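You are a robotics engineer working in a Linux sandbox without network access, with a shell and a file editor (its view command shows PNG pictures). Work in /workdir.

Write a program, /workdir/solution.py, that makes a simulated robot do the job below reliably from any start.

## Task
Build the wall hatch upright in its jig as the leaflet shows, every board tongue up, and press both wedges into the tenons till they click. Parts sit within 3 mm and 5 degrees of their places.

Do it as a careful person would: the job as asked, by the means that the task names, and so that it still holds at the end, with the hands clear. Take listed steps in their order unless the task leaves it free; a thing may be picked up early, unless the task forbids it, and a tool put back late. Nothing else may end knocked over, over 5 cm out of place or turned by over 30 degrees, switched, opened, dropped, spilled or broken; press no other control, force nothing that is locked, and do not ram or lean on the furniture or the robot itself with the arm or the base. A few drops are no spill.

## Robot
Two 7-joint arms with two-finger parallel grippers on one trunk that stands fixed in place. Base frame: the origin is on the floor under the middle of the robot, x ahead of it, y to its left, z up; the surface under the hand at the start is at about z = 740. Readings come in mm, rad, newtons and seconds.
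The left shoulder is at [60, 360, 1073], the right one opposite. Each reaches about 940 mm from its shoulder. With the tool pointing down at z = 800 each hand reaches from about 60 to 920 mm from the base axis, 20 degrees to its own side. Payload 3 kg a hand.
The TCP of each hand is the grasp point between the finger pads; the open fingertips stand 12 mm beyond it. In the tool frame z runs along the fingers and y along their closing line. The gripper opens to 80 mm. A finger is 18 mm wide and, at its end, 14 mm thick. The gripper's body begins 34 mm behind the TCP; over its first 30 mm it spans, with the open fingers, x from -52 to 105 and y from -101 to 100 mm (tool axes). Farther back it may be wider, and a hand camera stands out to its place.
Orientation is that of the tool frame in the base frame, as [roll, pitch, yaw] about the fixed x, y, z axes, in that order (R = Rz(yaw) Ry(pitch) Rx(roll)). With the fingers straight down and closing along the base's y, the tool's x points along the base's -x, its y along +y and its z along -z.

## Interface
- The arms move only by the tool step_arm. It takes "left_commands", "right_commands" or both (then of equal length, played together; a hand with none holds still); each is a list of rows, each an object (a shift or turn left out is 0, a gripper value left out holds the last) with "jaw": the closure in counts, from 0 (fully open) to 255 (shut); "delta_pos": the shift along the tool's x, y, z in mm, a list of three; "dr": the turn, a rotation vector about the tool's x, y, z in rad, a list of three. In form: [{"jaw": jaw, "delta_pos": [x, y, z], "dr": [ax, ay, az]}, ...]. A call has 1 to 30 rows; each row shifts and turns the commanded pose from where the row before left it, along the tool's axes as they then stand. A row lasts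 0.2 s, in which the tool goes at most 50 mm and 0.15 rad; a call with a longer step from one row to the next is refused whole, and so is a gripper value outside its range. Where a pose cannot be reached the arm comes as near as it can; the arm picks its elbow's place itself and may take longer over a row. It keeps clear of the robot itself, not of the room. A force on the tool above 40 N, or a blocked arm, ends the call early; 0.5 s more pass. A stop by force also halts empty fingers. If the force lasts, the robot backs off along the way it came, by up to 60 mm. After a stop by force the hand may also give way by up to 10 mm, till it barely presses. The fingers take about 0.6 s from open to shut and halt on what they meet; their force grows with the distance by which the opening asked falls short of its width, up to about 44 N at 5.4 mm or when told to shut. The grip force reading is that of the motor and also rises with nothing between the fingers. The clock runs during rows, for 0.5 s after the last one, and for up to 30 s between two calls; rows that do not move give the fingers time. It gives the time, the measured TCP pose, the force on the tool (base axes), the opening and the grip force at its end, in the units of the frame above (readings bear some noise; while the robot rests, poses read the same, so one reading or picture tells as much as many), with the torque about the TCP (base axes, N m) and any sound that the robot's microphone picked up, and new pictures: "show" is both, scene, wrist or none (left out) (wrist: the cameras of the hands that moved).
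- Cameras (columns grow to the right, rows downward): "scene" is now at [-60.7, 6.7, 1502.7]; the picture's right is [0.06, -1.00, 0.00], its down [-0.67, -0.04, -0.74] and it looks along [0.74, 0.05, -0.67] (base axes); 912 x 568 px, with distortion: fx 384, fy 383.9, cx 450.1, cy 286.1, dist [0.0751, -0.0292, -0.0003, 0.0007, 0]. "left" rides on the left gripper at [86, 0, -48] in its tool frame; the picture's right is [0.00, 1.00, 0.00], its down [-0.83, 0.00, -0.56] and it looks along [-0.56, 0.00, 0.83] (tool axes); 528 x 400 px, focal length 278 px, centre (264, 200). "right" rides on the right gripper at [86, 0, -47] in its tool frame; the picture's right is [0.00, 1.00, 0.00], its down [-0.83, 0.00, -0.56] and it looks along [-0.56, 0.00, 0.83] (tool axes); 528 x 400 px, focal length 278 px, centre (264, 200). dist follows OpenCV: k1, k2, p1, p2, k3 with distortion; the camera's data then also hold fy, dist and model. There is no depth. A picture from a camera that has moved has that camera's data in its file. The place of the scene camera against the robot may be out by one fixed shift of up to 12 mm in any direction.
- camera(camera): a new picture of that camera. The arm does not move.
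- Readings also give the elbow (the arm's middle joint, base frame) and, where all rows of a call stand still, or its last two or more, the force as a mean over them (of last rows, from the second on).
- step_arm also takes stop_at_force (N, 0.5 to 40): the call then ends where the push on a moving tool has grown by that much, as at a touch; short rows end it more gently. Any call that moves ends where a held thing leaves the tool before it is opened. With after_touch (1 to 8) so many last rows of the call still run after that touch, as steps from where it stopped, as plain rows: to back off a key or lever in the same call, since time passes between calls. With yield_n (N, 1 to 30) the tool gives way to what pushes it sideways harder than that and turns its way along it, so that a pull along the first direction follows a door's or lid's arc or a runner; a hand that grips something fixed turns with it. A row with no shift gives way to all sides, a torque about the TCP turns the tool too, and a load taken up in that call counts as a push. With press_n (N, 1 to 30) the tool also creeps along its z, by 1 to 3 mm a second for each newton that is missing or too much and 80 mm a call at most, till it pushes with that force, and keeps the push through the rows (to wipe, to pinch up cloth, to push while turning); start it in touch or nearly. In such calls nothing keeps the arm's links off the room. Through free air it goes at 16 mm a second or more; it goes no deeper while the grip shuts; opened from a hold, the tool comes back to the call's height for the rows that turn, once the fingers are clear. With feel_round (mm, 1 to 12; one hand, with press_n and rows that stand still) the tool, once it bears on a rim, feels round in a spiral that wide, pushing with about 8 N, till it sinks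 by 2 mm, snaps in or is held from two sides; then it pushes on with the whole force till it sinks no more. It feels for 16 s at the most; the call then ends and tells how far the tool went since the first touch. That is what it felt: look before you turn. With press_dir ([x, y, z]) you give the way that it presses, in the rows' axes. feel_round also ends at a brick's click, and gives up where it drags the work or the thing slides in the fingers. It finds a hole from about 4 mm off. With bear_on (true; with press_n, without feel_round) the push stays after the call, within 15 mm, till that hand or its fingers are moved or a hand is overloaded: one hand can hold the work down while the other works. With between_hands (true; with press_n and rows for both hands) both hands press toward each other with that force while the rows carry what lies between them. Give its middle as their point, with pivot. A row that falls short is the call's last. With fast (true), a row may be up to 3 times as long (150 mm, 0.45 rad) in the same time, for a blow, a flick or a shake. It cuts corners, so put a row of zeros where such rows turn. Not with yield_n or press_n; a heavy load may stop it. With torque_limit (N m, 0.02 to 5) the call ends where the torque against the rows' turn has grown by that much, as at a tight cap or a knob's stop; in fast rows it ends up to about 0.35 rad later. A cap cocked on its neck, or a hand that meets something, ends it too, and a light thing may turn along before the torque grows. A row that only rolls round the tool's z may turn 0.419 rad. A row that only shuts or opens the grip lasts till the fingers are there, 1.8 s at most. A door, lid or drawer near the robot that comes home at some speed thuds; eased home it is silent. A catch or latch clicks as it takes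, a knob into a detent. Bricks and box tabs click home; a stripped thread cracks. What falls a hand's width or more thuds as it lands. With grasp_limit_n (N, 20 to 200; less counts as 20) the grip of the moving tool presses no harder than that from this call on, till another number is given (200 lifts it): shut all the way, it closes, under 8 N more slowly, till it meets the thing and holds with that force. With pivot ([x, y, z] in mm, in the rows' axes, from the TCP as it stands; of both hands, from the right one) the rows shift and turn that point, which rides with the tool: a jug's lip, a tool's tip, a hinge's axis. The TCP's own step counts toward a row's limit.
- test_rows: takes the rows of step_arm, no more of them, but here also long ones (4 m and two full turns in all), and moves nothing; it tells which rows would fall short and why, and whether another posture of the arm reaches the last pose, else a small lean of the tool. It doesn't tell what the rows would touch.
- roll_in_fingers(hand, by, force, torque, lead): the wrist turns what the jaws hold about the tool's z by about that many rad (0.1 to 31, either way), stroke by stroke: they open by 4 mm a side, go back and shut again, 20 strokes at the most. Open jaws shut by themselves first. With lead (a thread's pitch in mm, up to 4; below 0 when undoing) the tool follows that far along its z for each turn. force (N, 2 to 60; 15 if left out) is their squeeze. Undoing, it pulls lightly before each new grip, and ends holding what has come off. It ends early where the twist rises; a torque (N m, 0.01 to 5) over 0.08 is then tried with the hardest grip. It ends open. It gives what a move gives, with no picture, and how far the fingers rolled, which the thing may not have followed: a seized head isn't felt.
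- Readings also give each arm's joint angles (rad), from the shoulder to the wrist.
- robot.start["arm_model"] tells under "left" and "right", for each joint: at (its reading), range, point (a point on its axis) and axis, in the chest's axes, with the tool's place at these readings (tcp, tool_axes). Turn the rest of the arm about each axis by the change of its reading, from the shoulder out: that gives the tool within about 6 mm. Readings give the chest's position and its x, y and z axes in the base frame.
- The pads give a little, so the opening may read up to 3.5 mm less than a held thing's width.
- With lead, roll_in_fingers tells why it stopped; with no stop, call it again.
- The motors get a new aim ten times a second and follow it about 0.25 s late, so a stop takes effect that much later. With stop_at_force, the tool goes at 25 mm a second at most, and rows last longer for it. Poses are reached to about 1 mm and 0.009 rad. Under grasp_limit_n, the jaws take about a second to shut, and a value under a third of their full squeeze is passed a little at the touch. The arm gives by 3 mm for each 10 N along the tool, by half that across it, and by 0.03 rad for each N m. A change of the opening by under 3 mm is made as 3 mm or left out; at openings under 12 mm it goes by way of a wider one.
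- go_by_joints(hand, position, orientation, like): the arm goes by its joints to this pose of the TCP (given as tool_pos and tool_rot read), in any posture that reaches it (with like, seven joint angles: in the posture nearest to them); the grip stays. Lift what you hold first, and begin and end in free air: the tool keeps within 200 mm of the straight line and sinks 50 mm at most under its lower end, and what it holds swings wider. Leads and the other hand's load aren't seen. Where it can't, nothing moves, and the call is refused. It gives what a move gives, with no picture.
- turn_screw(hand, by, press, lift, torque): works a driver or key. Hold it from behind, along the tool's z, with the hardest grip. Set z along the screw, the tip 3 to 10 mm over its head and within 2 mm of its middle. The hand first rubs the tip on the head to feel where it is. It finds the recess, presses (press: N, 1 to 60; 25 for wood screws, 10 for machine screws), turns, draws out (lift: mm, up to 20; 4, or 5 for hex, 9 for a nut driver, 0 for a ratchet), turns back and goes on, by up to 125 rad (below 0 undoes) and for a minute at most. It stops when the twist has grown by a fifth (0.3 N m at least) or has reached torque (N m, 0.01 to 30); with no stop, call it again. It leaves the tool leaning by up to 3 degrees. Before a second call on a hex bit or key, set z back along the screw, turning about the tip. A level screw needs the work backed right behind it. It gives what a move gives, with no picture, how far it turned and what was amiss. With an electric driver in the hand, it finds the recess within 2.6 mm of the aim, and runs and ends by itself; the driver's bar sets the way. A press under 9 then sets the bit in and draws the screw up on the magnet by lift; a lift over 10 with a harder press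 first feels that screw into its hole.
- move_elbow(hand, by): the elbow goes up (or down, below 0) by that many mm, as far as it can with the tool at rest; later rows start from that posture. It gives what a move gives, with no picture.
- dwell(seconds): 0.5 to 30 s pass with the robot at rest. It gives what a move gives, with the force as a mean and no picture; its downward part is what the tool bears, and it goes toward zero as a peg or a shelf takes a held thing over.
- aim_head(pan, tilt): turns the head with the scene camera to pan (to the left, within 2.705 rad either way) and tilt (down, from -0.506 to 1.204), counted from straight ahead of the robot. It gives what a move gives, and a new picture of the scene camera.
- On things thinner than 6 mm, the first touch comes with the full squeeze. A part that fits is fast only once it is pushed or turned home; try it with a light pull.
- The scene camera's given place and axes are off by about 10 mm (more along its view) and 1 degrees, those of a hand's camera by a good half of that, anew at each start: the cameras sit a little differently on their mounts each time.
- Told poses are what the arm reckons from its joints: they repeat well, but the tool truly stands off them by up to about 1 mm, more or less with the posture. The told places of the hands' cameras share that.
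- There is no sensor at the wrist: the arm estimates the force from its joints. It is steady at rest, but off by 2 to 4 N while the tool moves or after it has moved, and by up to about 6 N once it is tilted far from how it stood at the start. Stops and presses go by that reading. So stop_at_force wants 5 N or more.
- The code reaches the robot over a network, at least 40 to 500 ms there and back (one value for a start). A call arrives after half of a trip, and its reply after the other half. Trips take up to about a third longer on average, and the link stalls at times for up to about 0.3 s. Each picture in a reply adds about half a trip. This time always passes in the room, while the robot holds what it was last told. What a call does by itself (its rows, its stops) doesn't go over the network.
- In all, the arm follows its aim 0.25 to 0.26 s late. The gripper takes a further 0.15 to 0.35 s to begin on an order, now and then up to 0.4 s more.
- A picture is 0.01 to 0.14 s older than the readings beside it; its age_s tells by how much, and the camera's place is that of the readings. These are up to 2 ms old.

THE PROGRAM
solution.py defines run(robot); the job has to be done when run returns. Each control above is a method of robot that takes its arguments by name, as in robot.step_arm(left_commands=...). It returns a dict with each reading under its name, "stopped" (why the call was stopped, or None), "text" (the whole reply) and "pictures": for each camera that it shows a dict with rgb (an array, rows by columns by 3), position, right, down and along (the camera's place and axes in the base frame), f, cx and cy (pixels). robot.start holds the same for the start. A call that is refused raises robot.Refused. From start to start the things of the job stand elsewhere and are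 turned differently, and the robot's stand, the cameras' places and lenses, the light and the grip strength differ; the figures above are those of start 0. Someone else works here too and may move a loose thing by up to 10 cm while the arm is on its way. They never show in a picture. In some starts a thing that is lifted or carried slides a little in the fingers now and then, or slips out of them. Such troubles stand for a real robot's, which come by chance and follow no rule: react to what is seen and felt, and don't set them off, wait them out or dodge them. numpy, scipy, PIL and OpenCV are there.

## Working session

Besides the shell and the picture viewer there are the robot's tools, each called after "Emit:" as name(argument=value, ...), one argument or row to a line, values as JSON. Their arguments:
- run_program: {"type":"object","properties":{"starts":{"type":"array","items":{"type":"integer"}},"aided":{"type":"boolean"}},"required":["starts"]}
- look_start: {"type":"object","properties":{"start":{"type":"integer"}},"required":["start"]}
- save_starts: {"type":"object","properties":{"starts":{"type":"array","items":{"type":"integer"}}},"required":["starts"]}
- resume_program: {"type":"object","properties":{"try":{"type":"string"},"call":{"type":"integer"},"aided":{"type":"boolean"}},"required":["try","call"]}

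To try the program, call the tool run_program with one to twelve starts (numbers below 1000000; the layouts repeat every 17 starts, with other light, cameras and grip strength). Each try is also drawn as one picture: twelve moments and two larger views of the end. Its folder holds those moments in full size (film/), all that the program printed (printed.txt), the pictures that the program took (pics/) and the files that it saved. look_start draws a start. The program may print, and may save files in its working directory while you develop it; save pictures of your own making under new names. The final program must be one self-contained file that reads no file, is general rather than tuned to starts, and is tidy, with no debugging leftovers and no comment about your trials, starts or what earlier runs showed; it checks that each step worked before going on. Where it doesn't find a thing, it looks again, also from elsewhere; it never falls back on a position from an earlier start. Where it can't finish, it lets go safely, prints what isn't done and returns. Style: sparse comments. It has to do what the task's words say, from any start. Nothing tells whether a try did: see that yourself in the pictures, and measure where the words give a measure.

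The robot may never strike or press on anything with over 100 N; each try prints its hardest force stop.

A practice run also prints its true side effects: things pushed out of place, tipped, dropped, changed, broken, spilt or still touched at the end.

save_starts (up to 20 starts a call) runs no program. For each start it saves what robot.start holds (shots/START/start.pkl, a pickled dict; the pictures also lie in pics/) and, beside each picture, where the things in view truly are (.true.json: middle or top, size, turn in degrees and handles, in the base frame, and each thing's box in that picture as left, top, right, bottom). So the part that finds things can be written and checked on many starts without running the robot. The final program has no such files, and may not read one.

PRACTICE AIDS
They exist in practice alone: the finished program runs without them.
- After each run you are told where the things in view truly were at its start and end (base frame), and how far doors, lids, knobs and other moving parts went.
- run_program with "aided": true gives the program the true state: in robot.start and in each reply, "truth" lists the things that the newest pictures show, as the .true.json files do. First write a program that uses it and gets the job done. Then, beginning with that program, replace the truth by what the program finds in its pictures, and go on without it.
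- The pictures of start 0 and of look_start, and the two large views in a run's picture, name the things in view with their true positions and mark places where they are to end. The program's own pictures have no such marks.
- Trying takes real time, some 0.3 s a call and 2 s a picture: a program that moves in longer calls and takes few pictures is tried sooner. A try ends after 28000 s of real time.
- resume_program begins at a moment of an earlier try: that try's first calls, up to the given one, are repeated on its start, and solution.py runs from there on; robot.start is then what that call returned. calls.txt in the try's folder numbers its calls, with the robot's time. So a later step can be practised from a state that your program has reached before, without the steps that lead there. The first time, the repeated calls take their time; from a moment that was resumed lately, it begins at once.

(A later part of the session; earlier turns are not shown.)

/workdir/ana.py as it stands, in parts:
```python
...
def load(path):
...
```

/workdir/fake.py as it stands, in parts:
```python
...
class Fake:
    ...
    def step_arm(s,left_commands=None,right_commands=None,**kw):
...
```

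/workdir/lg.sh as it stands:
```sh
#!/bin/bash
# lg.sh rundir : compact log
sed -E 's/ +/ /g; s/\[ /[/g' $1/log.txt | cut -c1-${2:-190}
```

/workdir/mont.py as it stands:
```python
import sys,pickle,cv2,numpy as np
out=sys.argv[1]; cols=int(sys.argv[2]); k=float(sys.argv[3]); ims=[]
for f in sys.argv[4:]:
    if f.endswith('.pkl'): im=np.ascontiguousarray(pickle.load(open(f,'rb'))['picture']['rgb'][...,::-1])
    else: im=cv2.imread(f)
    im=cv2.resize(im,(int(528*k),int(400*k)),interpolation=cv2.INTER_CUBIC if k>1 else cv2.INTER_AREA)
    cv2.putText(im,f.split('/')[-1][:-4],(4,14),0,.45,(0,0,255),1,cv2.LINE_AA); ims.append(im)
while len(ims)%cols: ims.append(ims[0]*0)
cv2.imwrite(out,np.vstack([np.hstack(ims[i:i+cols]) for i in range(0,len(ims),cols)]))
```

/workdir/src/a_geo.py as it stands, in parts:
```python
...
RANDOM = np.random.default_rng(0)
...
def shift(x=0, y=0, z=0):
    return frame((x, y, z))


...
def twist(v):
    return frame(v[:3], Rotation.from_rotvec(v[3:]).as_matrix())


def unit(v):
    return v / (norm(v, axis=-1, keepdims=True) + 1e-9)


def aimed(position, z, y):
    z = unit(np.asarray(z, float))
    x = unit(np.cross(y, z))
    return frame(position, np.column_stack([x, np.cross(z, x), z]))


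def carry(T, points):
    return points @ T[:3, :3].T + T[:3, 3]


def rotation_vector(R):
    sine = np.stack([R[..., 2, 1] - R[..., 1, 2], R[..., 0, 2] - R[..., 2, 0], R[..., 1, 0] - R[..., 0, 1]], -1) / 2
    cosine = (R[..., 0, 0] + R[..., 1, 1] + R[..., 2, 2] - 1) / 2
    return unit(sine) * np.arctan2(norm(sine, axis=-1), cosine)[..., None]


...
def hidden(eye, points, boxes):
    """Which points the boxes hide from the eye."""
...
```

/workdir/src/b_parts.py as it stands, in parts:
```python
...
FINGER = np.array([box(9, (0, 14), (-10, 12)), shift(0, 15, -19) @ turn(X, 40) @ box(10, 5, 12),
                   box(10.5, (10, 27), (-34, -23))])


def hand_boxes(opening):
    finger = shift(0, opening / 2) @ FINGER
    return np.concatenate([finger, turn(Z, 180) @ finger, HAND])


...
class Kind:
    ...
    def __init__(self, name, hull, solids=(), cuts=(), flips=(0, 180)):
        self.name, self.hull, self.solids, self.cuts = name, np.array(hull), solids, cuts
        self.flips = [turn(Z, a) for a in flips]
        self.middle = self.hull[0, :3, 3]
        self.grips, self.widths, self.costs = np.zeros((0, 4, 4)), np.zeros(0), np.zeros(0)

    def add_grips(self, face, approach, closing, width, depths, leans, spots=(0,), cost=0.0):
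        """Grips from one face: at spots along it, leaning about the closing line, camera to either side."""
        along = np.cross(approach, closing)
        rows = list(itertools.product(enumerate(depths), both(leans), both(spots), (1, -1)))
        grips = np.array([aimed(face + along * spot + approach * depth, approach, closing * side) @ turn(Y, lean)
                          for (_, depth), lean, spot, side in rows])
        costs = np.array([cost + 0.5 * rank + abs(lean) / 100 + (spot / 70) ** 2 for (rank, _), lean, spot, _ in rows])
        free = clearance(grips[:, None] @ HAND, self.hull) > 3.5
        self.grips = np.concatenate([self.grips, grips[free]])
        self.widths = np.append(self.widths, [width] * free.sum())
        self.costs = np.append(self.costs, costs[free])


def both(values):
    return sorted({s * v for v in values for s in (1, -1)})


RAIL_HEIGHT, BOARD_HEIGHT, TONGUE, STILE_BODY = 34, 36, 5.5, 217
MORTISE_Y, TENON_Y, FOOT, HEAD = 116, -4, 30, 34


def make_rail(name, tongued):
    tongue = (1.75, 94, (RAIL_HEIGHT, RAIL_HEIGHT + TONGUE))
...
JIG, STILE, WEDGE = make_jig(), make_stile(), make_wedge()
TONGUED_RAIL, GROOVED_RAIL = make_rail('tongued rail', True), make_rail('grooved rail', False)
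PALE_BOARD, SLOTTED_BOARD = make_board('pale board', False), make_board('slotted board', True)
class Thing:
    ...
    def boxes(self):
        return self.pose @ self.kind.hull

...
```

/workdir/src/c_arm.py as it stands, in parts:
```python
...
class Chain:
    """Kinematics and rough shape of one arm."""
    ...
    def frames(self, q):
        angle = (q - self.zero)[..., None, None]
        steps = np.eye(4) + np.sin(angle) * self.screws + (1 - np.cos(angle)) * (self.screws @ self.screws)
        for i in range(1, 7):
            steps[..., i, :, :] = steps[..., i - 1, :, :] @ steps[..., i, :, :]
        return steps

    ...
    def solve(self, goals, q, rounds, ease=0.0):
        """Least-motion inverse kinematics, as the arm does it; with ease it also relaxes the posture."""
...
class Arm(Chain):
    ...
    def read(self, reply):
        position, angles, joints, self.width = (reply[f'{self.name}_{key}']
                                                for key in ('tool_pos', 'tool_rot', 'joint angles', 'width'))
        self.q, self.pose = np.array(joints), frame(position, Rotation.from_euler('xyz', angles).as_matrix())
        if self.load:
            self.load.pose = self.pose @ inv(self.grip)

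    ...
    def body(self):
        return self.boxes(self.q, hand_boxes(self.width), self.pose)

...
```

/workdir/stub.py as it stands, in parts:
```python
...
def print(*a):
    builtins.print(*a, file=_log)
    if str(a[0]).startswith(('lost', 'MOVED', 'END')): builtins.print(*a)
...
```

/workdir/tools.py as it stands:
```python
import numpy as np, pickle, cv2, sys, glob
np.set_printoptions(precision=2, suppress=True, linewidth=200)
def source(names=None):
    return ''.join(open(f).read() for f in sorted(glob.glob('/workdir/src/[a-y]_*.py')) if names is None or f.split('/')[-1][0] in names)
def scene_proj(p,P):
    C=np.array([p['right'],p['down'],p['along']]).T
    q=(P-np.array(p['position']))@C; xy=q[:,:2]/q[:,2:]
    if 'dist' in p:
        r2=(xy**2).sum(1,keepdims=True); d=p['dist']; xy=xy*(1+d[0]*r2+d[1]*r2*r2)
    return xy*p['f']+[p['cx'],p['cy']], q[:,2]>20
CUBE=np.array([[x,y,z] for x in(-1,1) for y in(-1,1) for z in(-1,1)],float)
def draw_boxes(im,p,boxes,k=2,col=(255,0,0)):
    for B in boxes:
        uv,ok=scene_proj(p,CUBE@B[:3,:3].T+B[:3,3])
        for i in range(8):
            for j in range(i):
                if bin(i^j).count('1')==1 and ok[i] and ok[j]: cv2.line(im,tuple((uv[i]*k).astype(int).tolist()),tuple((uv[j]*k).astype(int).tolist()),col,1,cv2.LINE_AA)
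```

```bash
cd /workdir && for s in 3 8 10 11; do echo "== $s"; ./lg.sh runs/014_start$s 230| grep -B4 '^lost' | head -5;  ./lg.sh runs/014_start$s 330 | grep SEARCH; done; echo == 6; ./lg.sh runs/014_start6 150 | grep -E 'held|insert' | tail -9; echo == 12;  ./lg.sh runs/014_start12 | tail -4
```

```text
== 3
70 115.9 l s [708. 214.4 818.1] [-0.1 0.7 0.1] w 34.9 [0.7, 1.1, -1.6] [0.26 0.65 -0.04 1.89 -0.01 0.43 0.17] 
71 119.0 l s [707.8 213.7 763.1] [-0.3 -0. 0.1] w 34.9 [-0.4, 0.6, -0.3] [0.26 0.77 -0.04 1.85 -0.01 0.35 0.18] 
72 120.3 l s [707.8 213.7 763.2] [-0.3 -0. 0.2] w 25.9 [-1.0, 0.6, 1.6] [0.26 0.77 -0.04 1.85 -0.01 0.35 0.18] 
73 121.7 l s [707.6 213.4 805.8] [-0.5 -0.3 -12.2] w 0.0 [0.0, 1.6, -0.9] [0.28 0.67 -0.06 1.89 0.02 0.41 0.15] {'stopped in row 4 (left hand)': 'the held thing left the tool; the commanded pose is now the measured one'}
lost track of a tongued rail
SEARCH [732.55 211.63 799.84] {'name': 'tongued rail', 'centre': [733.0, 213.0, 760.0], 'size': [280.0, 26.0, 40.0], 'yaw': -4.0, 'tilt': 0, 'foot_top_z': [740.0, 779.0]}
== 8
70 117.8 l s [762.4 196.9 817.8] [0.4 0.3 -0.2] w 35.2 [-0.5, 0.4, -0.4] [0.27 0.79 -0.05 1.62 -0.02 0.56 0.28] 
71 121.0 l s [762.3 196.7 762.9] [0.3 0.1 -0.1] w 35.2 [1.1, -1.8, 1.6] [0.27 0.9 -0.04 1.58 -0.02 0.49 0.29] 
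72 122.1 l s [762.3 196.7 763. ] [0.3 0.1 0. ] w 25.6 [1.2, -1.4, 1.5] [0.27 0.9 -0.04 1.58 -0.02 0.49 0.29] 
73 124.0 l s [761.8 197.2 817.8] [-0.2 0.6 -0.2] w 0.0 [0.8, 0.4, -1.9] [0.27 0.78 -0.05 1.63 -0.02 0.56 0.28] {'stopped in row 6 (left hand)': 'the held thing left the tool; the commanded pose is now the measured one'}
lost track of a tongued rail
SEARCH [786.8 197.67 811.84] {'name': 'tongued rail', 'centre': [782.0, 198.0, 760.0], 'size': [280.0, 26.0, 40.0], 'yaw': 1.0, 'tilt': 0, 'foot_top_z': [740.0, 779.0]}
== 10
93 152.7 l s [731. 277.4 810.8] [-0. 0.5 0.3] w 33.6 [0.1, -0.1, -3.7] [0.06 0.73 0.07 1.69 -0.07 0.72 -2.92] 
94 155.4 l J [734.5 317.9 842.3] [0.1 -0.1 0. ] w 33.6 [-0.3, -0.3, -3.4] [0.23 0.69 -0.04 1.73 -0.95 0.87 -2.12] dq 0.01 
95 157.5 l J [791.6 300.8 942.1] [-0.2 -0.5 -0.5] w 33.6 [-1.0, 1.9, -5.7] [0.42 0.66 -0.18 1.76 -1.82 1.01 -1.31] dq 0.02 
96 159.5 l J [793.1 153. 946.7] [10.6 41. 4.2] w 0.0 [-3.3, -0.3, -3.2] [0.5 0.65 -0.15 1.79 -2.42 0.91 -0.49] dq 0.24 {'stopped (left hand)': 'the held thing left the tool; the commanded pose is now the measured one'}
lost track of a stile
SEARCH [795.56 153.42 946.6 ] {'name': 'grooved stile', 'centre': [936.0, 190.0, 753.0], 'size': [34.0, 26.0, 281.0], 'yaw': -112.0, 'tilt': 90, 'foot_top_z': [740.0, 766.0]}
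== 11
91 140.4 l s [738. 342. 755.3] [-0. 0.1 -0.2] w 42.4 [1.2, -0.6, 1.3] [-0.02 0.86 0.05 1.64 -0.06 0.65 -3.03] 
92 142.1 l s [738. 342. 755.3] [-0. 0.1 -0.2] w 33.6 [1.0, -0.7, 2.9] [-0.02 0.86 0.05 1.64 -0.06 0.65 -3.03] 
93 143.7 l s [737.7 342.5 810.5] [-0.3 0.6 0. ] w 6.8 [0.9, -0.7, 0.6] [-0.03 0.74 0.06 1.68 -0.06 0.72 -3.02] {'stopped in row 6 (left hand)': 'the held thing left the tool; the commanded pose is now the measured one'}
94 147.1 l J [770.3 351.4 907.6] [0.5 -0.4 0.1] w 0.0 [-4.4, 1.1, 1.9] [0.26 0.63 -0.13 1.74 -1.25 0.84 -1.54] dq 0.00 
lost track of a stile
SEARCH [771.35 353.13 906.13] {'name': 'grooved stile', 'centre': [740.0, 320.0, 761.0], 'size': [34.0, 26.0, 281.0], 'yaw': -86.0, 'tilt': 90, 'foot_top_z': [740.0, 783.0]}
== 6
 held [660.65 23.7 1030.25] [659.0, 21.0, 1031.0] 155.0 38
 held [785.08 -111.7 942.12] [784.0, -111.0, 944.0] 90.0 1
 insert right stile fall 0 short 29.5 [2.2, 0.3, 1.7]
 held [784.55 -112.72 927.69] [783.0, -113.0, 930.0] 90.0 1
 insert right stile fall 0 short 29.4 [0.7, -1.4, 0.6]
 held [785.13 -111.1 927.42] [784.0, -111.0, 930.0] 90.0 1
 insert right stile fall 0 short 29.3 [1.3, 0.3, 1.5]
 held [785.45 -111.45 927.21] [784.0, -111.0, 930.0] 90.0 1
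 insert right stile fall 0 short 28.9 [0.5, 0.3, -0.6]
== 12
116 200.9 l J [687.7 294.2 997.7] [0.3 -0.5 0.4] w 33.5 [2.0, -1.0, -2.3] [-0.05 0.39 -0.09 1.9 1.19 1.25 -1.7 ] dq 0.03 
117 202.3 l J [641.5 74.4 973.8] [0.4 0.2 -0.5] w 33.5 [2.4, -1.3, -2.2] [0.15 0.35 0.14 2.05 1.55 0.9 -2.03] dq 0.02 
118 203.3 l J [628.4 14.5 990.6] [-0.2 -0.2 0. ] w 33.5 [2.9, -0.7, -2.0] [0.18 0.38 0.2 2. 1.61 0.95 -2.06] dq 0.05 
END no free way for the right arm
```

```bash
cd /workdir && python - <<'EOF'
import pickle,glob,cv2,numpy as np
ims=[]
for s in range(2,14):
    im=pickle.load(open(glob.glob(f'runs/014_start{s}/*leaflet*.pkl')[0],'rb'))['picture']['rgb'][::-1,::-1,::-1]
    ims.append(im)
cv2.imwrite('v/a.png',np.vstack([np.hstack(ims[i:i+3]) for i in range(0,12,3)]))
EOF
```

```text
(no output)
```

View /workdir/v/a.png

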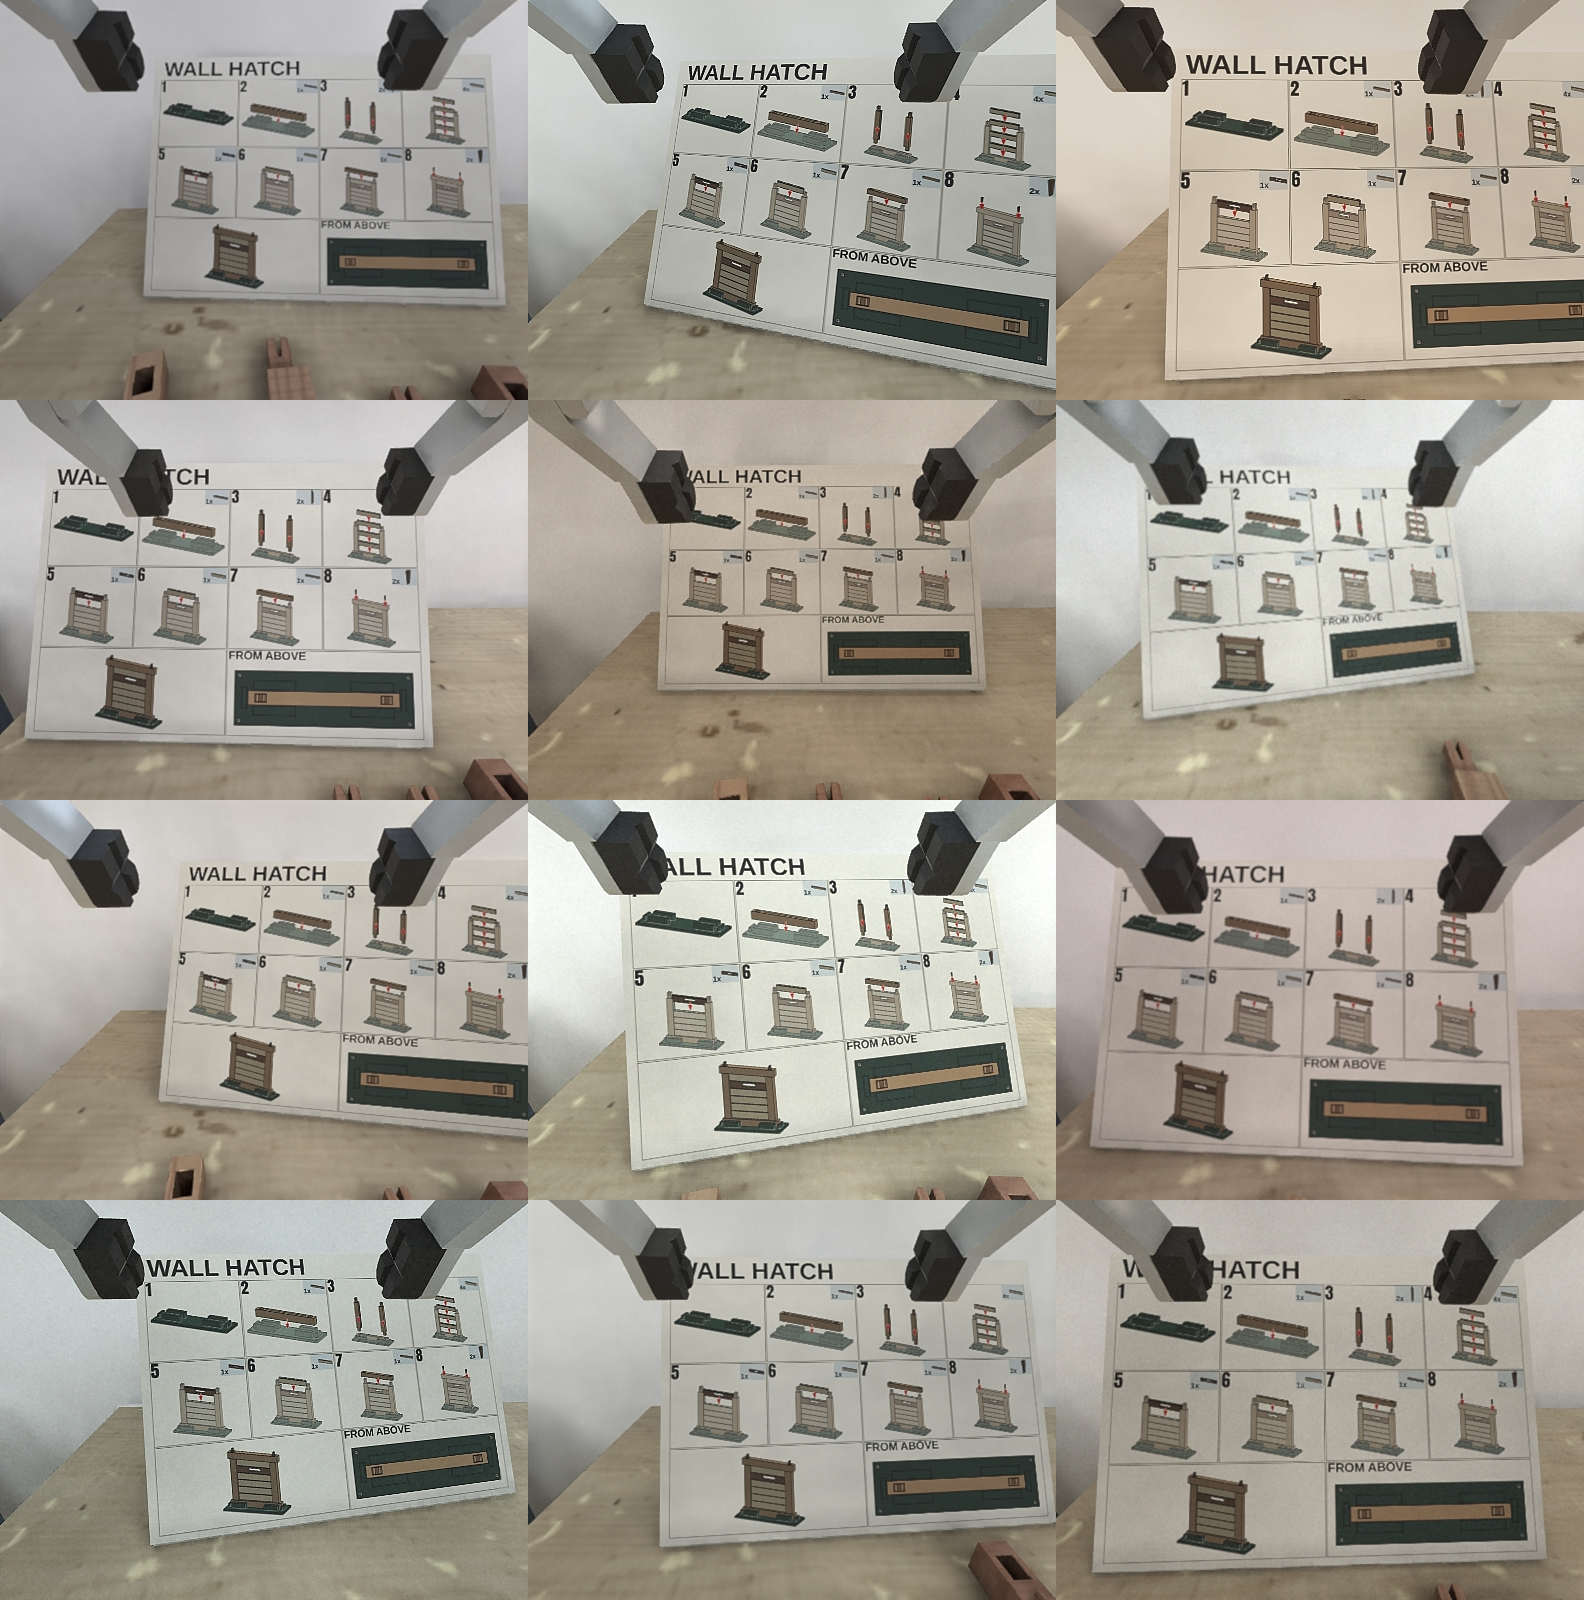

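```bash
cd /workdir && ls runs/014_start11/*.pkl | xargs -n1 basename | tr '\n' ' '; python mont.py v/a.png 3 1 $(ls runs/014_start11/*lost_left.pkl | head -6) $(ls runs/014_start10/*lost_left.pkl | head -3)
```

```text
000_survey_scene.pkl 001_calib_left.pkl 002_calib_left.pkl 003_calib_left.pkl 004_calib_left.pkl 005_calib_left.pkl 006_over_left.pkl 007_over_left.pkl 008_over_left.pkl 009_over_left.pkl 010_leaflet_left.pkl 011_calib_right.pkl 012_calib_right.pkl 013_calib_right.pkl 014_calib_right.pkl 015_calib_right.pkl 016_over_right.pkl 017_over_right.pkl 018_over_right.pkl 019_over_right.pkl 020_pick_left.pkl 021_measure_left.pkl 022_measure_right.pkl 023_seat_right.pkl 024_pick_left.pkl 025_search_scene.pkl 026_lost_left.pkl 027_lost_left.pkl 028_lost_left.pkl 029_lost_left.pkl 030_lost_left.pkl 031_lost_right.pkl 032_lost_right.pkl 033_lost_right.pkl 034_lost_right.pkl 035_lost_right.pkl 
```

View /workdir/v/a.png

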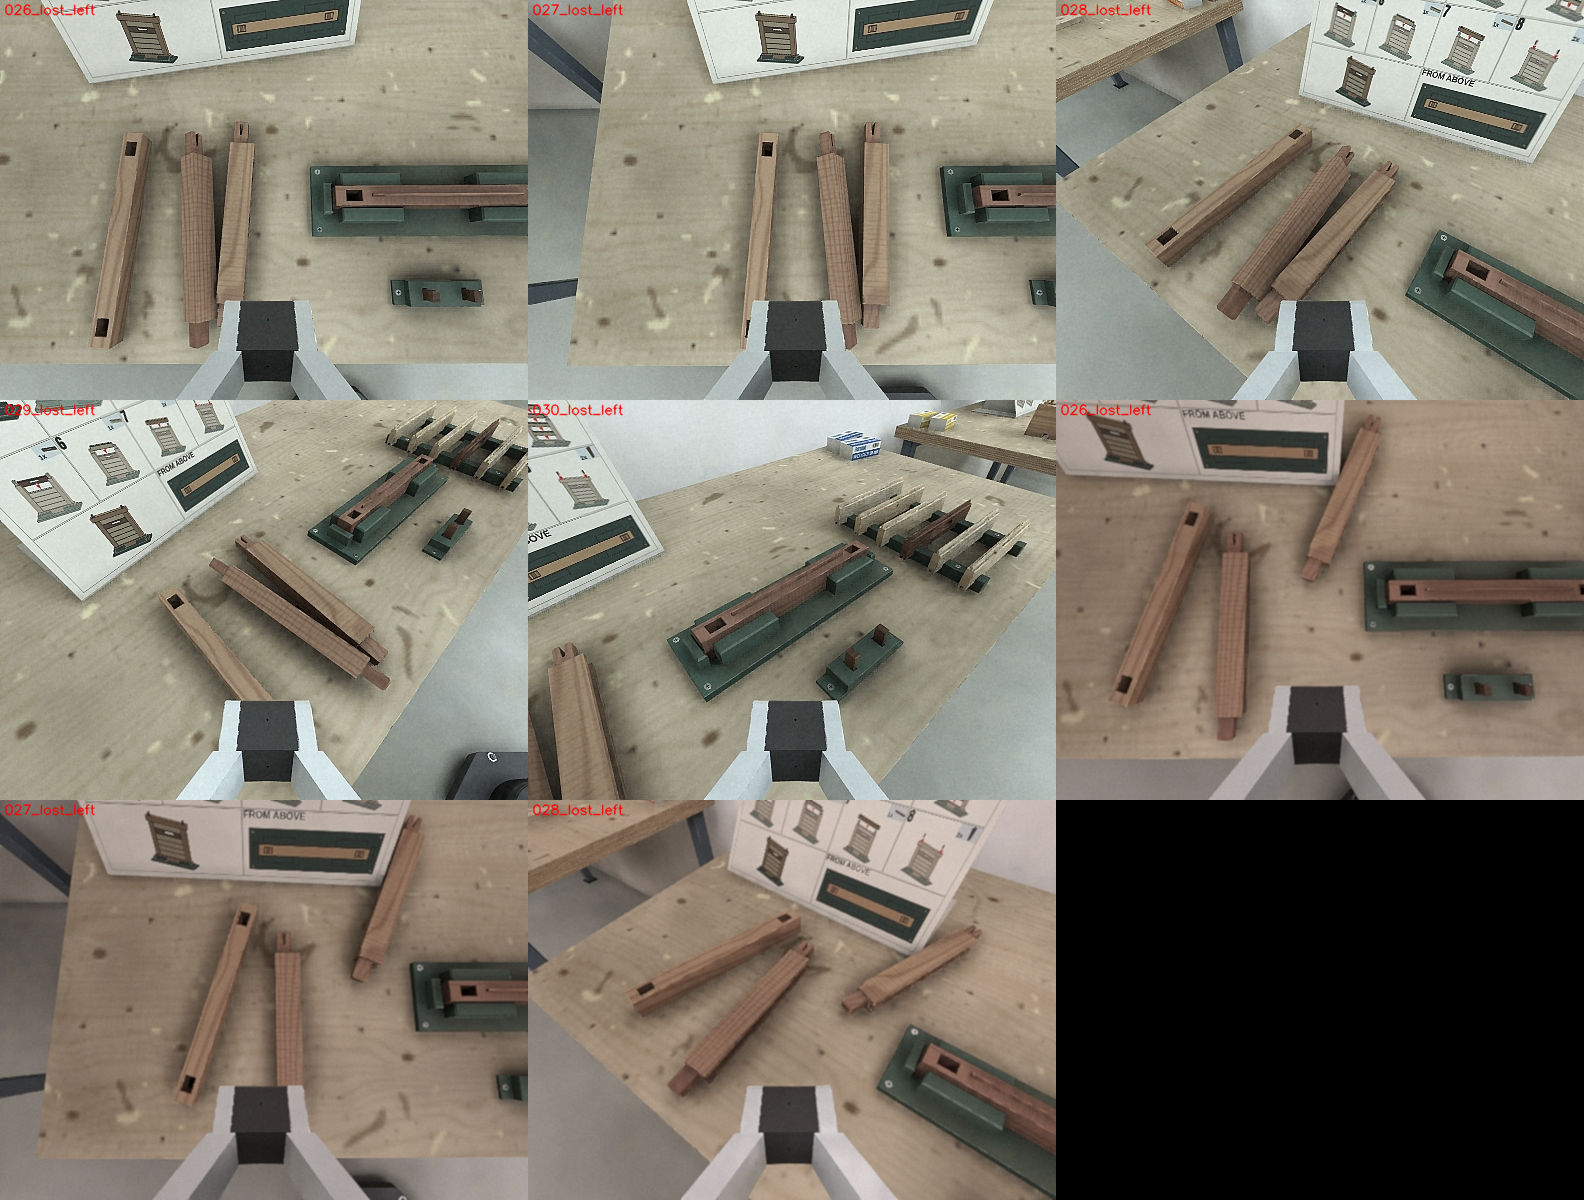

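```bash
cd /workdir && tail -8 runs/014_start6/calls.txt; ./lg.sh runs/014_start6 130 | tail -6; cat > solution.py <<'EOF'
import numpy as np
def run(robot):
    def show(tag, r):
        odd = {k: v for k, v in r.items() if k not in robot.start and 'mean' not in k and 'allow' not in k}
        print(tag, r['clock'], r['right_tool_pos'], r['right_tool_rot'], r['right_wrist_force'], r['stopped'], str(odd)[:260])
        return r
    show('s', robot.start)
    def go(d, **k): return robot.step_arm(right_commands=[{'delta_pos': d}, {}], **k)
    for dx in (0, 1.5):
        show('down', go([0, dx, 10], stop_at_force=8))
        r = show('feel', robot.step_arm(right_commands=[{}] * 3, press_n=12, feel_round=3))
        show('up', go([0, 0, r['right_tool_pos'][2] - robot.start['right_tool_pos'][2]]))
EOF
```

```text
151 272.9 s step_arm
152 274.7 s step_arm
153 276.1 s step_arm
154 276.4 s camera
155 277.0 s camera
156 278.4 s step_arm
157 280.3 s step_arm
158 281.6 s step_arm
 held [785.45 -111.45 927.21] [784.0, -111.0, 930.0] 90.0 1
156 278.4 r s [785.4 -115.5 1051.8] [-0.1 0.5 -1.2] w 13.8 [0.4, 0.8, 0.4] [0.3 0.81 0.04 0.9 -0.02 1.44 -1.23] 
157 280.3 r s [785.5 -115.5 1047.9] [0. 0.5 31.9] w 13.8 [0.5, 0.3, -0.6] [0.3 0.81 0.04 0.91 -0.02 1.42 -1.23] {'stopped in row 2
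 insert right stile fall 0 short 28.9 [0.5, 0.3, -0.6]
158 281.6 r s [785.8 -116.8 1052.1] [0.3 -0.8 -0.9] w 13.8 [-0.1, 0.8, -1.1] [0.3 0.81 0.04 0.9 -0.02 1.44 -1.24] 
END the right stile does not go in
```

Emit:
resume_program(
  try="014_start6",
  call=156,
)

```text
start 6: the program ran to its end; ended at 316 s after 6 calls; force stops 0; side effects: wj stile1 is still touched; picture: runs/015_start6/film.png
truly, at the start (base frame, mm): tongued rail middle [787.0, 224.0, 760.0], turned -1.0 degrees; grooved rail middle [787.0, 427.0, 757.0], turned 8.0 degrees; grooved stile middle [778.0, 282.0, 753.0], turned -92.0 degrees; grooved stile middle [790.0, 354.0, 753.0], turned -87.0 degrees; pale hatch board middle [645.0, -305.0, 769.0], turned -90.0 degrees; pale hatch board middle [695.0, -305.0, 769.0], turned -90.0 degrees; pale hatch board middle [795.0, -305.0, 769.0], turned -90.0 degrees; pale hatch board middle [845.0, -305.0, 769.0], turned -90.0 degrees; slotted hatch board middle [745.0, -305.0, 769.0], turned -90.0 degrees; pale hatch board middle [895.0, -305.0, 769.0], turned -90.0 degrees; tenon wedge middle [660.0, 25.0, 765.0], turned -90.0 degrees; tenon wedge middle [660.0, -25.0, 765.0], turned -90.0 degrees
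truly, at the end (base frame, mm): tongued rail middle [785.0, 0.0, 772.0], turned -90.0 degrees; grooved rail middle [787.0, 427.0, 757.0], turned 8.0 degrees; grooved stile middle [785.0, 112.0, 897.0], turned -90.0 degrees; grooved stile middle [784.0, -110.0, 925.0], turned 90.0 degrees; pale hatch board middle [645.0, -305.0, 769.0], turned -90.0 degrees; pale hatch board middle [695.0, -305.0, 769.0], turned -90.0 degrees; pale hatch board middle [795.0, -305.0, 769.0], turned -90.0 degrees; pale hatch board middle [845.0, -305.0, 769.0], turned -90.0 degrees; slotted hatch board middle [745.0, -305.0, 769.0], turned -90.0 degrees; pale hatch board middle [895.0, -305.0, 769.0], turned -90.0 degrees; tenon wedge middle [660.0, 25.0, 765.0], turned -90.0 degrees; tenon wedge middle [660.0, -25.0, 765.0], turned -90.0 degrees
s 278.4 [785.5, -115.6, 1052.1] [3.138, 0.003, -1.574] [0.4, 0.8, 0.4] None {}
down 280.0 [785.1, -115.8, 1048.4] [3.138, 0.003, -1.574] [-0.4, 0.6, 1.4] stopped in row 2 (right hand): the force on the tool changed by as much as was asked; the commanded pose now lies on the row's line, as far along as the tool got {'stopped in row 2 (right hand)': "the force on the tool changed by as much as was asked; the commanded pose now lies on the row's line, as far along as the tool got"}
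feel 293.2 [786.2, -115.4, 1018.0] [3.136, 0.002, -1.571] [0.1, 0.8, 1.3] stopped in row 3 (right hand): it sank and bears again, or is held from two sides; the commanded pose is now the measured one {'the right tool went since the first touch': [1.4, 0.3, -30.1], 'stopped in row 3 (right hand)': 'it sank and bears again, or is held from two sides; the commanded pose is now the measured one'}
up 294.5 [786.0, -115.5, 1052.0] [3.138, 0.002, -1.571] [1.8, 2.0, 0.0] None {}
down 296.0 [784.4, -115.5, 1041.6] [3.14, 0.002, -1.571] [3.3, 1.1, 0.3] None {}
feel 314.9 [784.1, -113.0, 1017.6] [-3.141, -0.003, -1.581] [0.7, -1.2, 7.5] None {'the right tool went since the first touch': [-0.3, 2.4, -0.3]}
up 316.1 [784.1, -112.7, 1046.1] [3.142, -0.004, -1.572] [1.2, 1.0, 0.4] None {}
```

```bash
cd /workdir && python - <<'EOF'
s=open('src/b_parts.py').read()
s=s.replace('''        self.grips, self.widths, self.costs = np.zeros((0, 4, 4)), np.zeros(0), np.zeros(0)
''','''        self.grips, self.widths, self.costs = np.zeros((0, 4, 4)), np.zeros(0), np.zeros(0)
        self.points, self.tangents, self.faces = self.trace_edges()

    def contains(self, points):
        def within(bodies):
            return np.any([(points @ body[:, :3].T < -body[:, 3]).all(-1) for body in bodies], 0)
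        return within(self.solids) & ~within(self.cuts) if self.cuts else within(self.solids)

    def trace_edges(self):
        """Points along the edges, with the direction and the two faces' normals at each."""
        planes = np.unique(np.concatenate([*self.solids, *(-cut for cut in self.cuts)]).round(6), axis=0)
        steps, found = (np.arange(-120, 180) + 0.43) * EDGE_STEP, {}
        for a, b in itertools.combinations(planes, 2):
            tangent = np.cross(a[:3], b[:3])
            if norm(tangent) > 0.1:
                tangent = unit(tangent) * np.sign(tangent @ [1, 2, 4])
                dual = inv([a[:3], b[:3], tangent])
                points = dual @ [-a[3], -b[3], 0] + steps[:, None] * tangent
                around = np.array([[-1, -1, 0], [-1, 1, 0], [1, -1, 0], [1, 1, 0]]) @ dual.T * 0.02
                solid = self.contains(points[:, None] + around)
                for point in points[solid[:, 0] & ~solid[:, 3] & (solid[:, 1] == solid[:, 2])]:
                    found.setdefault((*point.round(2), *tangent.round(2)), (point, tangent, (a[:3], b[:3])))
        return [np.array(column) for column in zip(*found.values())]
''')
s=s.replace("def hand_boxes(opening):","EDGE_STEP = 1.5\n\n\ndef hand_boxes(opening):").replace("(-34, -23))])\n\n\nEDGE_STEP","(-34, -23))])\nEDGE_STEP")
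open('src/b_parts.py','w').write(s)
EOF
cat > src/d_fit.py <<'EOF'

# ---------------------------------------------------------------- fitting shapes to pictures

class View:
    """One picture and the camera's pose for it."""

    def __init__(self, picture, pose, blockers):
        self.pose, self.blockers, self.rgb = pose, blockers, picture['rgb']
        self.focal, self.centre = picture['f'], np.array([picture['cx'], picture['cy']]) - 0.5
        self.size = np.array(self.rgb.shape[1::-1])
        red, green, blue = cv2.split(np.log(cv2.GaussianBlur(self.rgb.astype(np.float32), (0, 0), 0.6) + 20))
        self.colours = cv2.merge([(red + green + blue) / 3, 1.5 * (red - green), 0.7 * (green - blue)])

    def project(self, points):
        seen = carry(inv(self.pose), points)
        pixels = seen[..., :2] / np.maximum(seen[..., 2:], 1) * self.focal + self.centre
        return pixels, (seen[..., 2] > 12) & (abs(pixels - self.size / 2) < self.size / 2 - 3).all(-1)

    def rays(self, pixels):
        return np.append((pixels - self.centre) / self.focal, np.ones_like(pixels[..., :1]), -1) @ self.pose[:3, :3].T

    def outline(self, thing, others, spacing=5.0):
        """Visible edge points of a thing: places, pixels, normals in the picture, and pixels moved per mm."""
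        kind, eye = thing.kind, self.pose[:3, 3]
        points = carry(thing.pose, kind.points)
        pixels, shown = self.project(points)
        steps = self.project(points + EDGE_STEP * kind.tangents @ thing.pose[:3, :3].T)[0] - pixels
        n = np.nonzero(shown & (np.diff(np.cumsum(norm(steps, axis=1) * shown) // spacing, prepend=0) > 0))[0]
        toward = unit(carry(inv(thing.pose), eye) - kind.points[n])
        n = n[~kind.contains(kind.points[n, None] + toward[:, None] * np.geomspace(0.3, 200, 22)[:, None]).any(1)]
        blockers = np.concatenate([self.blockers] + [t.boxes for t in others if t is not thing])
        n = n[~hidden(eye, points[n] + 2 * unit(eye - points[n]), blockers)]
        normals, depths = unit(steps[n, ::-1] * [1, -1]), (points[n] - eye) @ self.pose[:3, 2]
        slopes = np.column_stack([normals * self.focal, -(normals * (pixels[n] - self.centre)).sum(1)]) / depths[:, None]
        return points[n], pixels[n], normals, slopes @ self.pose[:3, :3].T

    def edges_near(self, pixels, normals, reach):
        """Offsets along the normals and strengths of the few clearest edges."""
        offsets = np.arange(-2 * reach - 2, 2 * reach + 3) / 2
        across = pixels[:, None] + offsets[:, None] * normals[:, None]
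        profiles = sum(sample(self.colours, across + k * normals[:, None, ::-1] * [1, -1]) for k in (-3, -1.5, 0, 1.5, 3)) / 5
        slope = norm(profiles[:, 2:] - profiles[:, :-2], axis=2)
        before, here, after = slope[:, :-2], slope[:, 1:-1], slope[:, 2:]
        places = offsets[2:-2] + 0.25 * (after - before) / np.maximum(2 * here - before - after, 1e-6)
        strengths = edge_strength(here) * ((here > before) & (here >= after))
        best = np.argsort(-strengths, axis=1)[:, :2 + reach // 4]
        return np.take_along_axis(places.clip(-99, 99), best, 1), np.take_along_axis(strengths, best, 1)


def sample(image, pixels):
    return cv2.remap(image, pixels.astype(np.float32), None, cv2.INTER_LINEAR, borderMode=cv2.BORDER_REPLICATE)


def edge_strength(slope):
    excess = np.maximum(slope - 0.012, 0)
    return excess / (excess + 0.05)


class Doubt:
    """An unknown move shared by some things or views: its spread in mm and degrees, in a frame for each."""

    def __init__(self, spread, *owners):
        self.spread = np.append(np.broadcast_to(spread[0], 3), np.radians(np.broadcast_to(spread[1], 3)))
        self.frames = dict(owners)


MISS, HIT, BLUR = 0.35, 5.0, 0.7


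def agreement(moves, places, strengths, blur):
    """How likely each edge found in the picture is the expected one, and the gaps to them."""
    gaps = places - moves[..., None]
    return HIT * BLUR / blur * strengths * np.exp(-0.5 * (gaps / blur) ** 2), gaps


def settle(J, places, strengths, at, tries):
    """The best values of the unknowns, in units of their spreads, where J tells how they move the edges from at."""
    J, places, strengths = (v.astype(np.float32) for v in (J, places, strengths))
    reach = np.float32(abs(places[strengths > 0]).max(initial=1))
    wide = BLUR + np.minimum(norm(J, axis=1), reach / 2)[:, None] / 4

    def merit(z, blur, rows=slice(None)):
        odds = agreement((z - at).astype(np.float32) @ J[rows].T, places[rows], strengths[rows], blur[rows])[0]
        return np.log(MISS + odds.sum(-1)).mean(-1) * len(J) / 4 - 0.5 * (z ** 2).sum(-1)

    z = at[None]
    if tries > 1:
        drawn = RANDOM.normal(size=(60 * tries, len(at))) * RANDOM.uniform(0.2, 1.3, (60 * tries, 1))
        z = np.vstack([at, drawn[np.argsort(-merit(drawn, wide, slice(0, None, 1 + len(J) // 250)))[:tries]]])
    for share in np.linspace(1, -0.4, 14).clip(0):
        blur = BLUR * (wide / BLUR) ** np.float32(share)
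        odds, gaps = agreement((z - at).astype(np.float32) @ J.T, places, strengths, blur)
        weights = odds / (MISS + odds.sum(-1, keepdims=True)) / (2 * blur ** 2)
        normal = (J.T * weights.sum(-1)[:, None]) @ J + np.eye(len(at))
        z = z + np.linalg.solve(normal, ((weights * gaps).sum(-1) @ J - z)[..., None])[..., 0]
    return z[merit(z, np.full_like(wide, BLUR)).argmax()]


def fit(views, things, doubts, others=(), tries=24):
    """Moves things and views within their doubts, so that the things' edges fall on those in the pictures."""
    before = {owner: owner.pose for doubt in doubts for owner in doubt.frames}
    z = np.zeros(6 * len(doubts))
    for reach in ((36, 6, 3) if tries else (4, 3)):
        rows = []
        for view, thing in itertools.product(views, things):
            points, pixels, normals, slopes = view.outline(thing, {*things, *others}, 9 if reach > 6 else 5)
            J = np.zeros((len(points), len(doubts), 6))
            for (i, doubt), (owner, sign) in itertools.product(enumerate(doubts), ((thing, 1), (view, -1))):
                if owner in doubt.frames:
                    F = doubt.frames[owner]
                    push = sign * slopes @ F[:3, :3]
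                    J[:, i] += np.hstack([push, np.cross(carry(inv(F), points), push)]) * doubt.spread
            if len(points):
                rows.append((view, pixels, normals, J.reshape(len(J), -1)))
        if not rows:
            return
        J = np.concatenate([row[3] for row in rows])
        near = int(min(reach, 3 + 2.5 * np.percentile(norm(J, axis=1), 90)))
        places, strengths = map(np.concatenate, zip(*(view.edges_near(pixels, normals, near) for view, pixels, normals, _ in rows)))
        z = settle(J, places, strengths, z, tries if reach > 6 else 1)
        for owner, pose in before.items():
            owner.pose = pose
        for doubt, values in zip(doubts, z.reshape(-1, 6)):
            for owner, F in doubt.frames.items():
                owner.pose = F @ twist(values * doubt.spread) @ inv(F) @ owner.pose


def evidence(views, thing, others=()):
    """Log odds, for each visible edge point of a thing, that the pictures show an edge there."""
    odds = [np.zeros(0)]
    for view in views:
        _, pixels, normals, _ = view.outline(thing, others)
        if len(pixels):
            odds.append(np.log(MISS + agreement(np.zeros(len(pixels)), *view.edges_near(pixels, normals, 3), BLUR)[0].sum(1)))
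    return np.concatenate(odds)

EOF
cat > data.py <<'EOF'
from tools import *
import time, json
t=time.time(); exec(source('abcd')); 
LYING = np.array([[0, 0, 1., 0], [0, -1, 0, 0], [1, 0, 0, 0], [0, 0, 0, 1]])
KIND={'tongued rail':TONGUED_RAIL,'grooved rail':GROOVED_RAIL,'grooved stile':STILE,'pale hatch board':PALE_BOARD,'slotted hatch board':SLOTTED_BOARD,'tenon wedge':WEDGE}
BYNAME={k.name:k for k in [JIG,*KIND.values()]}
class R: pass
r=R(); r.start=pickle.load(open('shots/0/start.pkl','rb')); CH={a:Chain(r.start,a) for a in('left','right')}
def load(f,mounts=None):
    d=pickle.load(open(f,'rb')); p=d['picture']
    B=np.concatenate([CH[n].boxes(a['q'],hand_boxes(a['width'])[:6 if n==d['cam'] else None],a['pose'])[:6 if n==d['cam'] else None] for n,a in d['arms'].items()])
    cam=aimed(p['position'],p['along'],p['down'])
    v=View(p,cam,B); v.d=d; v.name=f
    if d['cam']!='scene':
        v.tool=d['arms'][d['cam']]['pose']; v.told=inv(v.tool)@cam
        if mounts: v.pose=v.tool@mounts[d['cam']]
    return v
def draw(v,things,k=2,others=None,crop=None):
    im=cv2.resize(np.ascontiguousarray(v.rgb[...,::-1]),None,fx=k,fy=k,interpolation=cv2.INTER_CUBIC)
    for t in things:
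        _,px,n,_=v.outline(t,things if others is None else others,12/k)
        for p in px: cv2.circle(im,tuple((((p+.5)*k-.5)*16).round().astype(int).tolist()),10,(0,255,255) if t.kind is JIG else (255,0,0),-1,cv2.LINE_AA,4)
    return im
def grid(ims,cols,out='v/a.png'):
    ims=list(ims)
    while len(ims)%cols: ims.append(ims[0]*0)
    cv2.imwrite(out,np.vstack([np.hstack(ims[i:i+cols]) for i in range(0,len(ims),cols)]))
def six(T): return np.r_[T[:3,3],np.degrees(rotation_vector(T[:3,:3]))]
EOF
cat > t4.py <<'EOF'
from data import *
print(time.time()-t,[(k.name,len(k.points)) for k in BYNAME.values()])
out={}
for s in range(2,14):
    out[s]={}
    for cam in('left','right'):
        t=time.time()
        vs=[load(f) for f in sorted(glob.glob(f'runs/014_start{s}/*calib_{cam}.pkl'))]
        jig=Thing(JIG,shift(785,0,752)@twist(RANDOM.normal(size=6)*[6,6,6,0,0,.02]))
        doubts=[Doubt((8,(.1,.1,2)),(jig,jig.pose)),Doubt((7,.6),*[(v,v.pose) for v in vs])]+[Doubt((.5,.1),(v,v.tool)) for v in vs]
        fit(vs,[jig],doubts)
        M=[six(inv(v.tool@v.told)@v.pose) for v in vs]
        print(s,cam,six(jig.pose),np.mean(M,0),np.std(M,0)[:3],np.array([evidence([v],jig).mean() for v in vs]),round(time.time()-t,1))
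        out[s][cam]=vs[0].told@twist(np.mean(M,0)*[1,1,1,*[np.pi/180]*3])
pickle.dump(out,open('mounts.pkl','wb'))
EOF
python t4.py
```

```text
1.083308458328247 [('jig', 3468), ('tongued rail', 1808), ('grooved rail', 1860), ('stile', 1838), ('pale board', 2444), ('slotted board', 2444), ('wedge', 152)]
2 left [783.7    2.37 754.61   0.03   0.37   0.04] [ 0.47 -0.38  5.21  0.07 -0.25  0.5 ] [0.14 0.36 0.4 ] [0.53 0.64 0.66 0.51 0.48] 0.3
2 right [784.31  -1.69 753.39  -0.05   0.3    0.07] [ 1.14  2.82  5.72  0.04  0.63 -0.1 ] [0.4  0.28 0.81] [0.7  0.68 0.67 0.69 0.69] 0.3
3 left [784.12   1.36 753.89  -0.     0.31  -0.06] [-4.76  1.24  4.95 -0.34  0.25  0.32] [0.44 0.47 0.62] [0.86 0.87 0.85 0.82 0.77] 0.3
3 right [784.24  -1.48 753.76  -0.02   0.35  -0.13] [ -0.79  -1.28 -16.21   0.48  -0.06   0.4 ] [0.35 0.29 0.59] [0.48 0.48 0.58 0.46 0.51] 0.3
4 left [785.09   0.03 754.51   0.09   0.26  -0.1 ] [-7.11  0.76  9.53  0.06 -0.22 -0.2 ] [0.26 0.36 0.63] [0.88 0.85 0.94 0.85 0.89] 0.3
4 right [784.08  -1.07 753.84  -0.08   0.33   0.02] [-3.66  2.7   4.    0.04  0.12 -0.3 ] [0.26 0.35 0.61] [0.77 0.72 0.85 0.76 0.8 ] 0.3
5 left [784.09   0.34 755.06  -0.03   0.3   -0.19] [ 4.19  2.11 -8.96 -0.11  0.19  0.25] [0.28 0.34 0.61] [0.69 0.69 0.74 0.73 0.63] 0.3
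5 right [784.23  -1.14 754.86   0.01   0.21   0.01] [ 1.22 -2.91 -0.82  0.29  0.24  0.01] [0.44 0.26 0.74] [0.9  0.83 0.85 0.85 0.81] 0.3
6 left [784.37  -0.26 753.91   0.05   0.29   0.06] [ 6.18  6.88 -1.64  0.18 -0.47  0.67] [0.37 0.36 0.73] [0.82 0.75 0.87 0.91 0.76] 0.3
6 right [784.48   0.17 753.95  -0.07   0.21  -0.09] [ 1.51  3.9   8.94  0.8   0.24 -0.21] [0.42 0.35 0.72] [0.83 0.77 0.83 0.92 0.79] 0.3
7 left [783.51  -0.58 754.89   0.02   0.37  -0.04] [ -3.99  -2.99 -10.22  -0.72  -0.6   -0.21] [0.17 0.25 0.23] [0.57 0.57 0.61 0.46 0.47] 0.3
7 right [785.62  -0.54 753.97  -0.05   0.24   0.02] [-5.95  3.88  2.41  0.53  0.89 -0.16] [0.4  0.29 0.74] [0.74 0.68 0.74 0.75 0.69] 0.3
8 left [782.38  -0.58 754.83   0.02   0.35  -0.04] [-3.17  2.74  3.15 -0.18  0.09  0.2 ] [0.25 0.23 0.24] [0.7  0.68 0.67 0.79 0.67] 0.3
8 right [784.53  -1.26 754.26  -0.04   0.4   -0.07] [-0.37  2.31 11.36 -0.66  0.85  0.13] [0.42 0.22 0.69] [0.59 0.6  0.6  0.61 0.65] 0.3
9 left [784.39  -0.96 754.37   0.07   0.27  -0.23] [-2.42  1.29  7.79  0.43  0.38 -0.02] [0.29 0.24 0.66] [0.82 0.83 0.87 0.81 0.77] 0.3
9 right [784.6   -0.28 754.23  -0.1    0.38   0.05] [ 0.68  1.02 10.07  0.36 -0.49  0.21] [0.33 0.19 0.64] [0.57 0.52 0.71 0.52 0.67] 0.4
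10 left [784.29   0.79 754.55   0.     0.39  -0.01] [1.12 5.02 2.89 0.05 0.18 0.24] [0.2  0.24 0.22] [0.53 0.58 0.53 0.46 0.51] 0.3
10 right [784.61  -1.78 754.17  -0.07   0.31   0.03] [10.   -1.51  9.8  -0.17 -0.47 -0.25] [0.46 0.18 0.77] [0.68 0.63 0.8  0.67 0.68] 0.3
11 left [783.79  -0.42 754.22   0.03   0.33  -0.13] [-0.31  1.79  4.15  0.69 -0.36  0.44] [0.16 0.33 0.56] [0.82 0.92 0.87 0.99 0.89] 0.3
11 right [784.5    0.01 754.49  -0.04   0.44  -0.01] [ 3.03 -7.1   2.28  0.31 -0.7   0.04] [0.39 0.25 0.76] [0.67 0.56 0.68 0.56 0.71] 0.3
12 left [783.09  -1.94 754.47  -0.07   0.33  -0.21] [ 3.49 -1.23 -5.26  0.33 -0.39  0.04] [0.35 0.25 0.35] [0.71 0.64 0.74 0.85 0.69] 0.3
12 right [785.14  -1.62 754.05  -0.08   0.29  -0.2 ] [-2.44 -0.   -0.54  0.28 -0.65  0.04] [0.29 0.25 0.59] [0.84 0.86 0.8  0.88 0.81] 0.3
13 left [784.57   1.36 753.85   0.01   0.32  -0.1 ] [ 1.61  1.24  0.08  0.38 -0.35 -0.38] [0.27 0.23 0.56] [0.63 0.65 0.69 0.63 0.61] 0.3
13 right [783.53  -0.73 754.35  -0.01   0.24   0.11] [-6.19 -2.52  3.43  0.56  0.23 -0.18] [0.42 0.31 0.75] [0.83 0.77 0.83 0.83 0.79] 0.3
```

```bash
cd /workdir && cat > t5.py <<'EOF'
from data import *
s,cam=11,'left'
vs=[load(f) for f in sorted(glob.glob(f'runs/014_start{s}/*calib_{cam}.pkl'))]
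jig=Thing(JIG,shift(785,0,752))
doubts=[Doubt((8,(.1,.1,2)),(jig,jig.pose)),Doubt((7,.6),*[(v,v.pose) for v in vs])]+[Doubt((.5,.1),(v,v.tool)) for v in vs]
fit(vs,[jig],doubts)
a=draw(vs[0],[jig],5)[750:1250,560:2100]; b=draw(vs[1],[jig],5)[620:1620,560:2100]
cv2.imwrite('v/a.png',np.vstack([a,b]))
EOF
python t5.py
```

```text
(no output)
```

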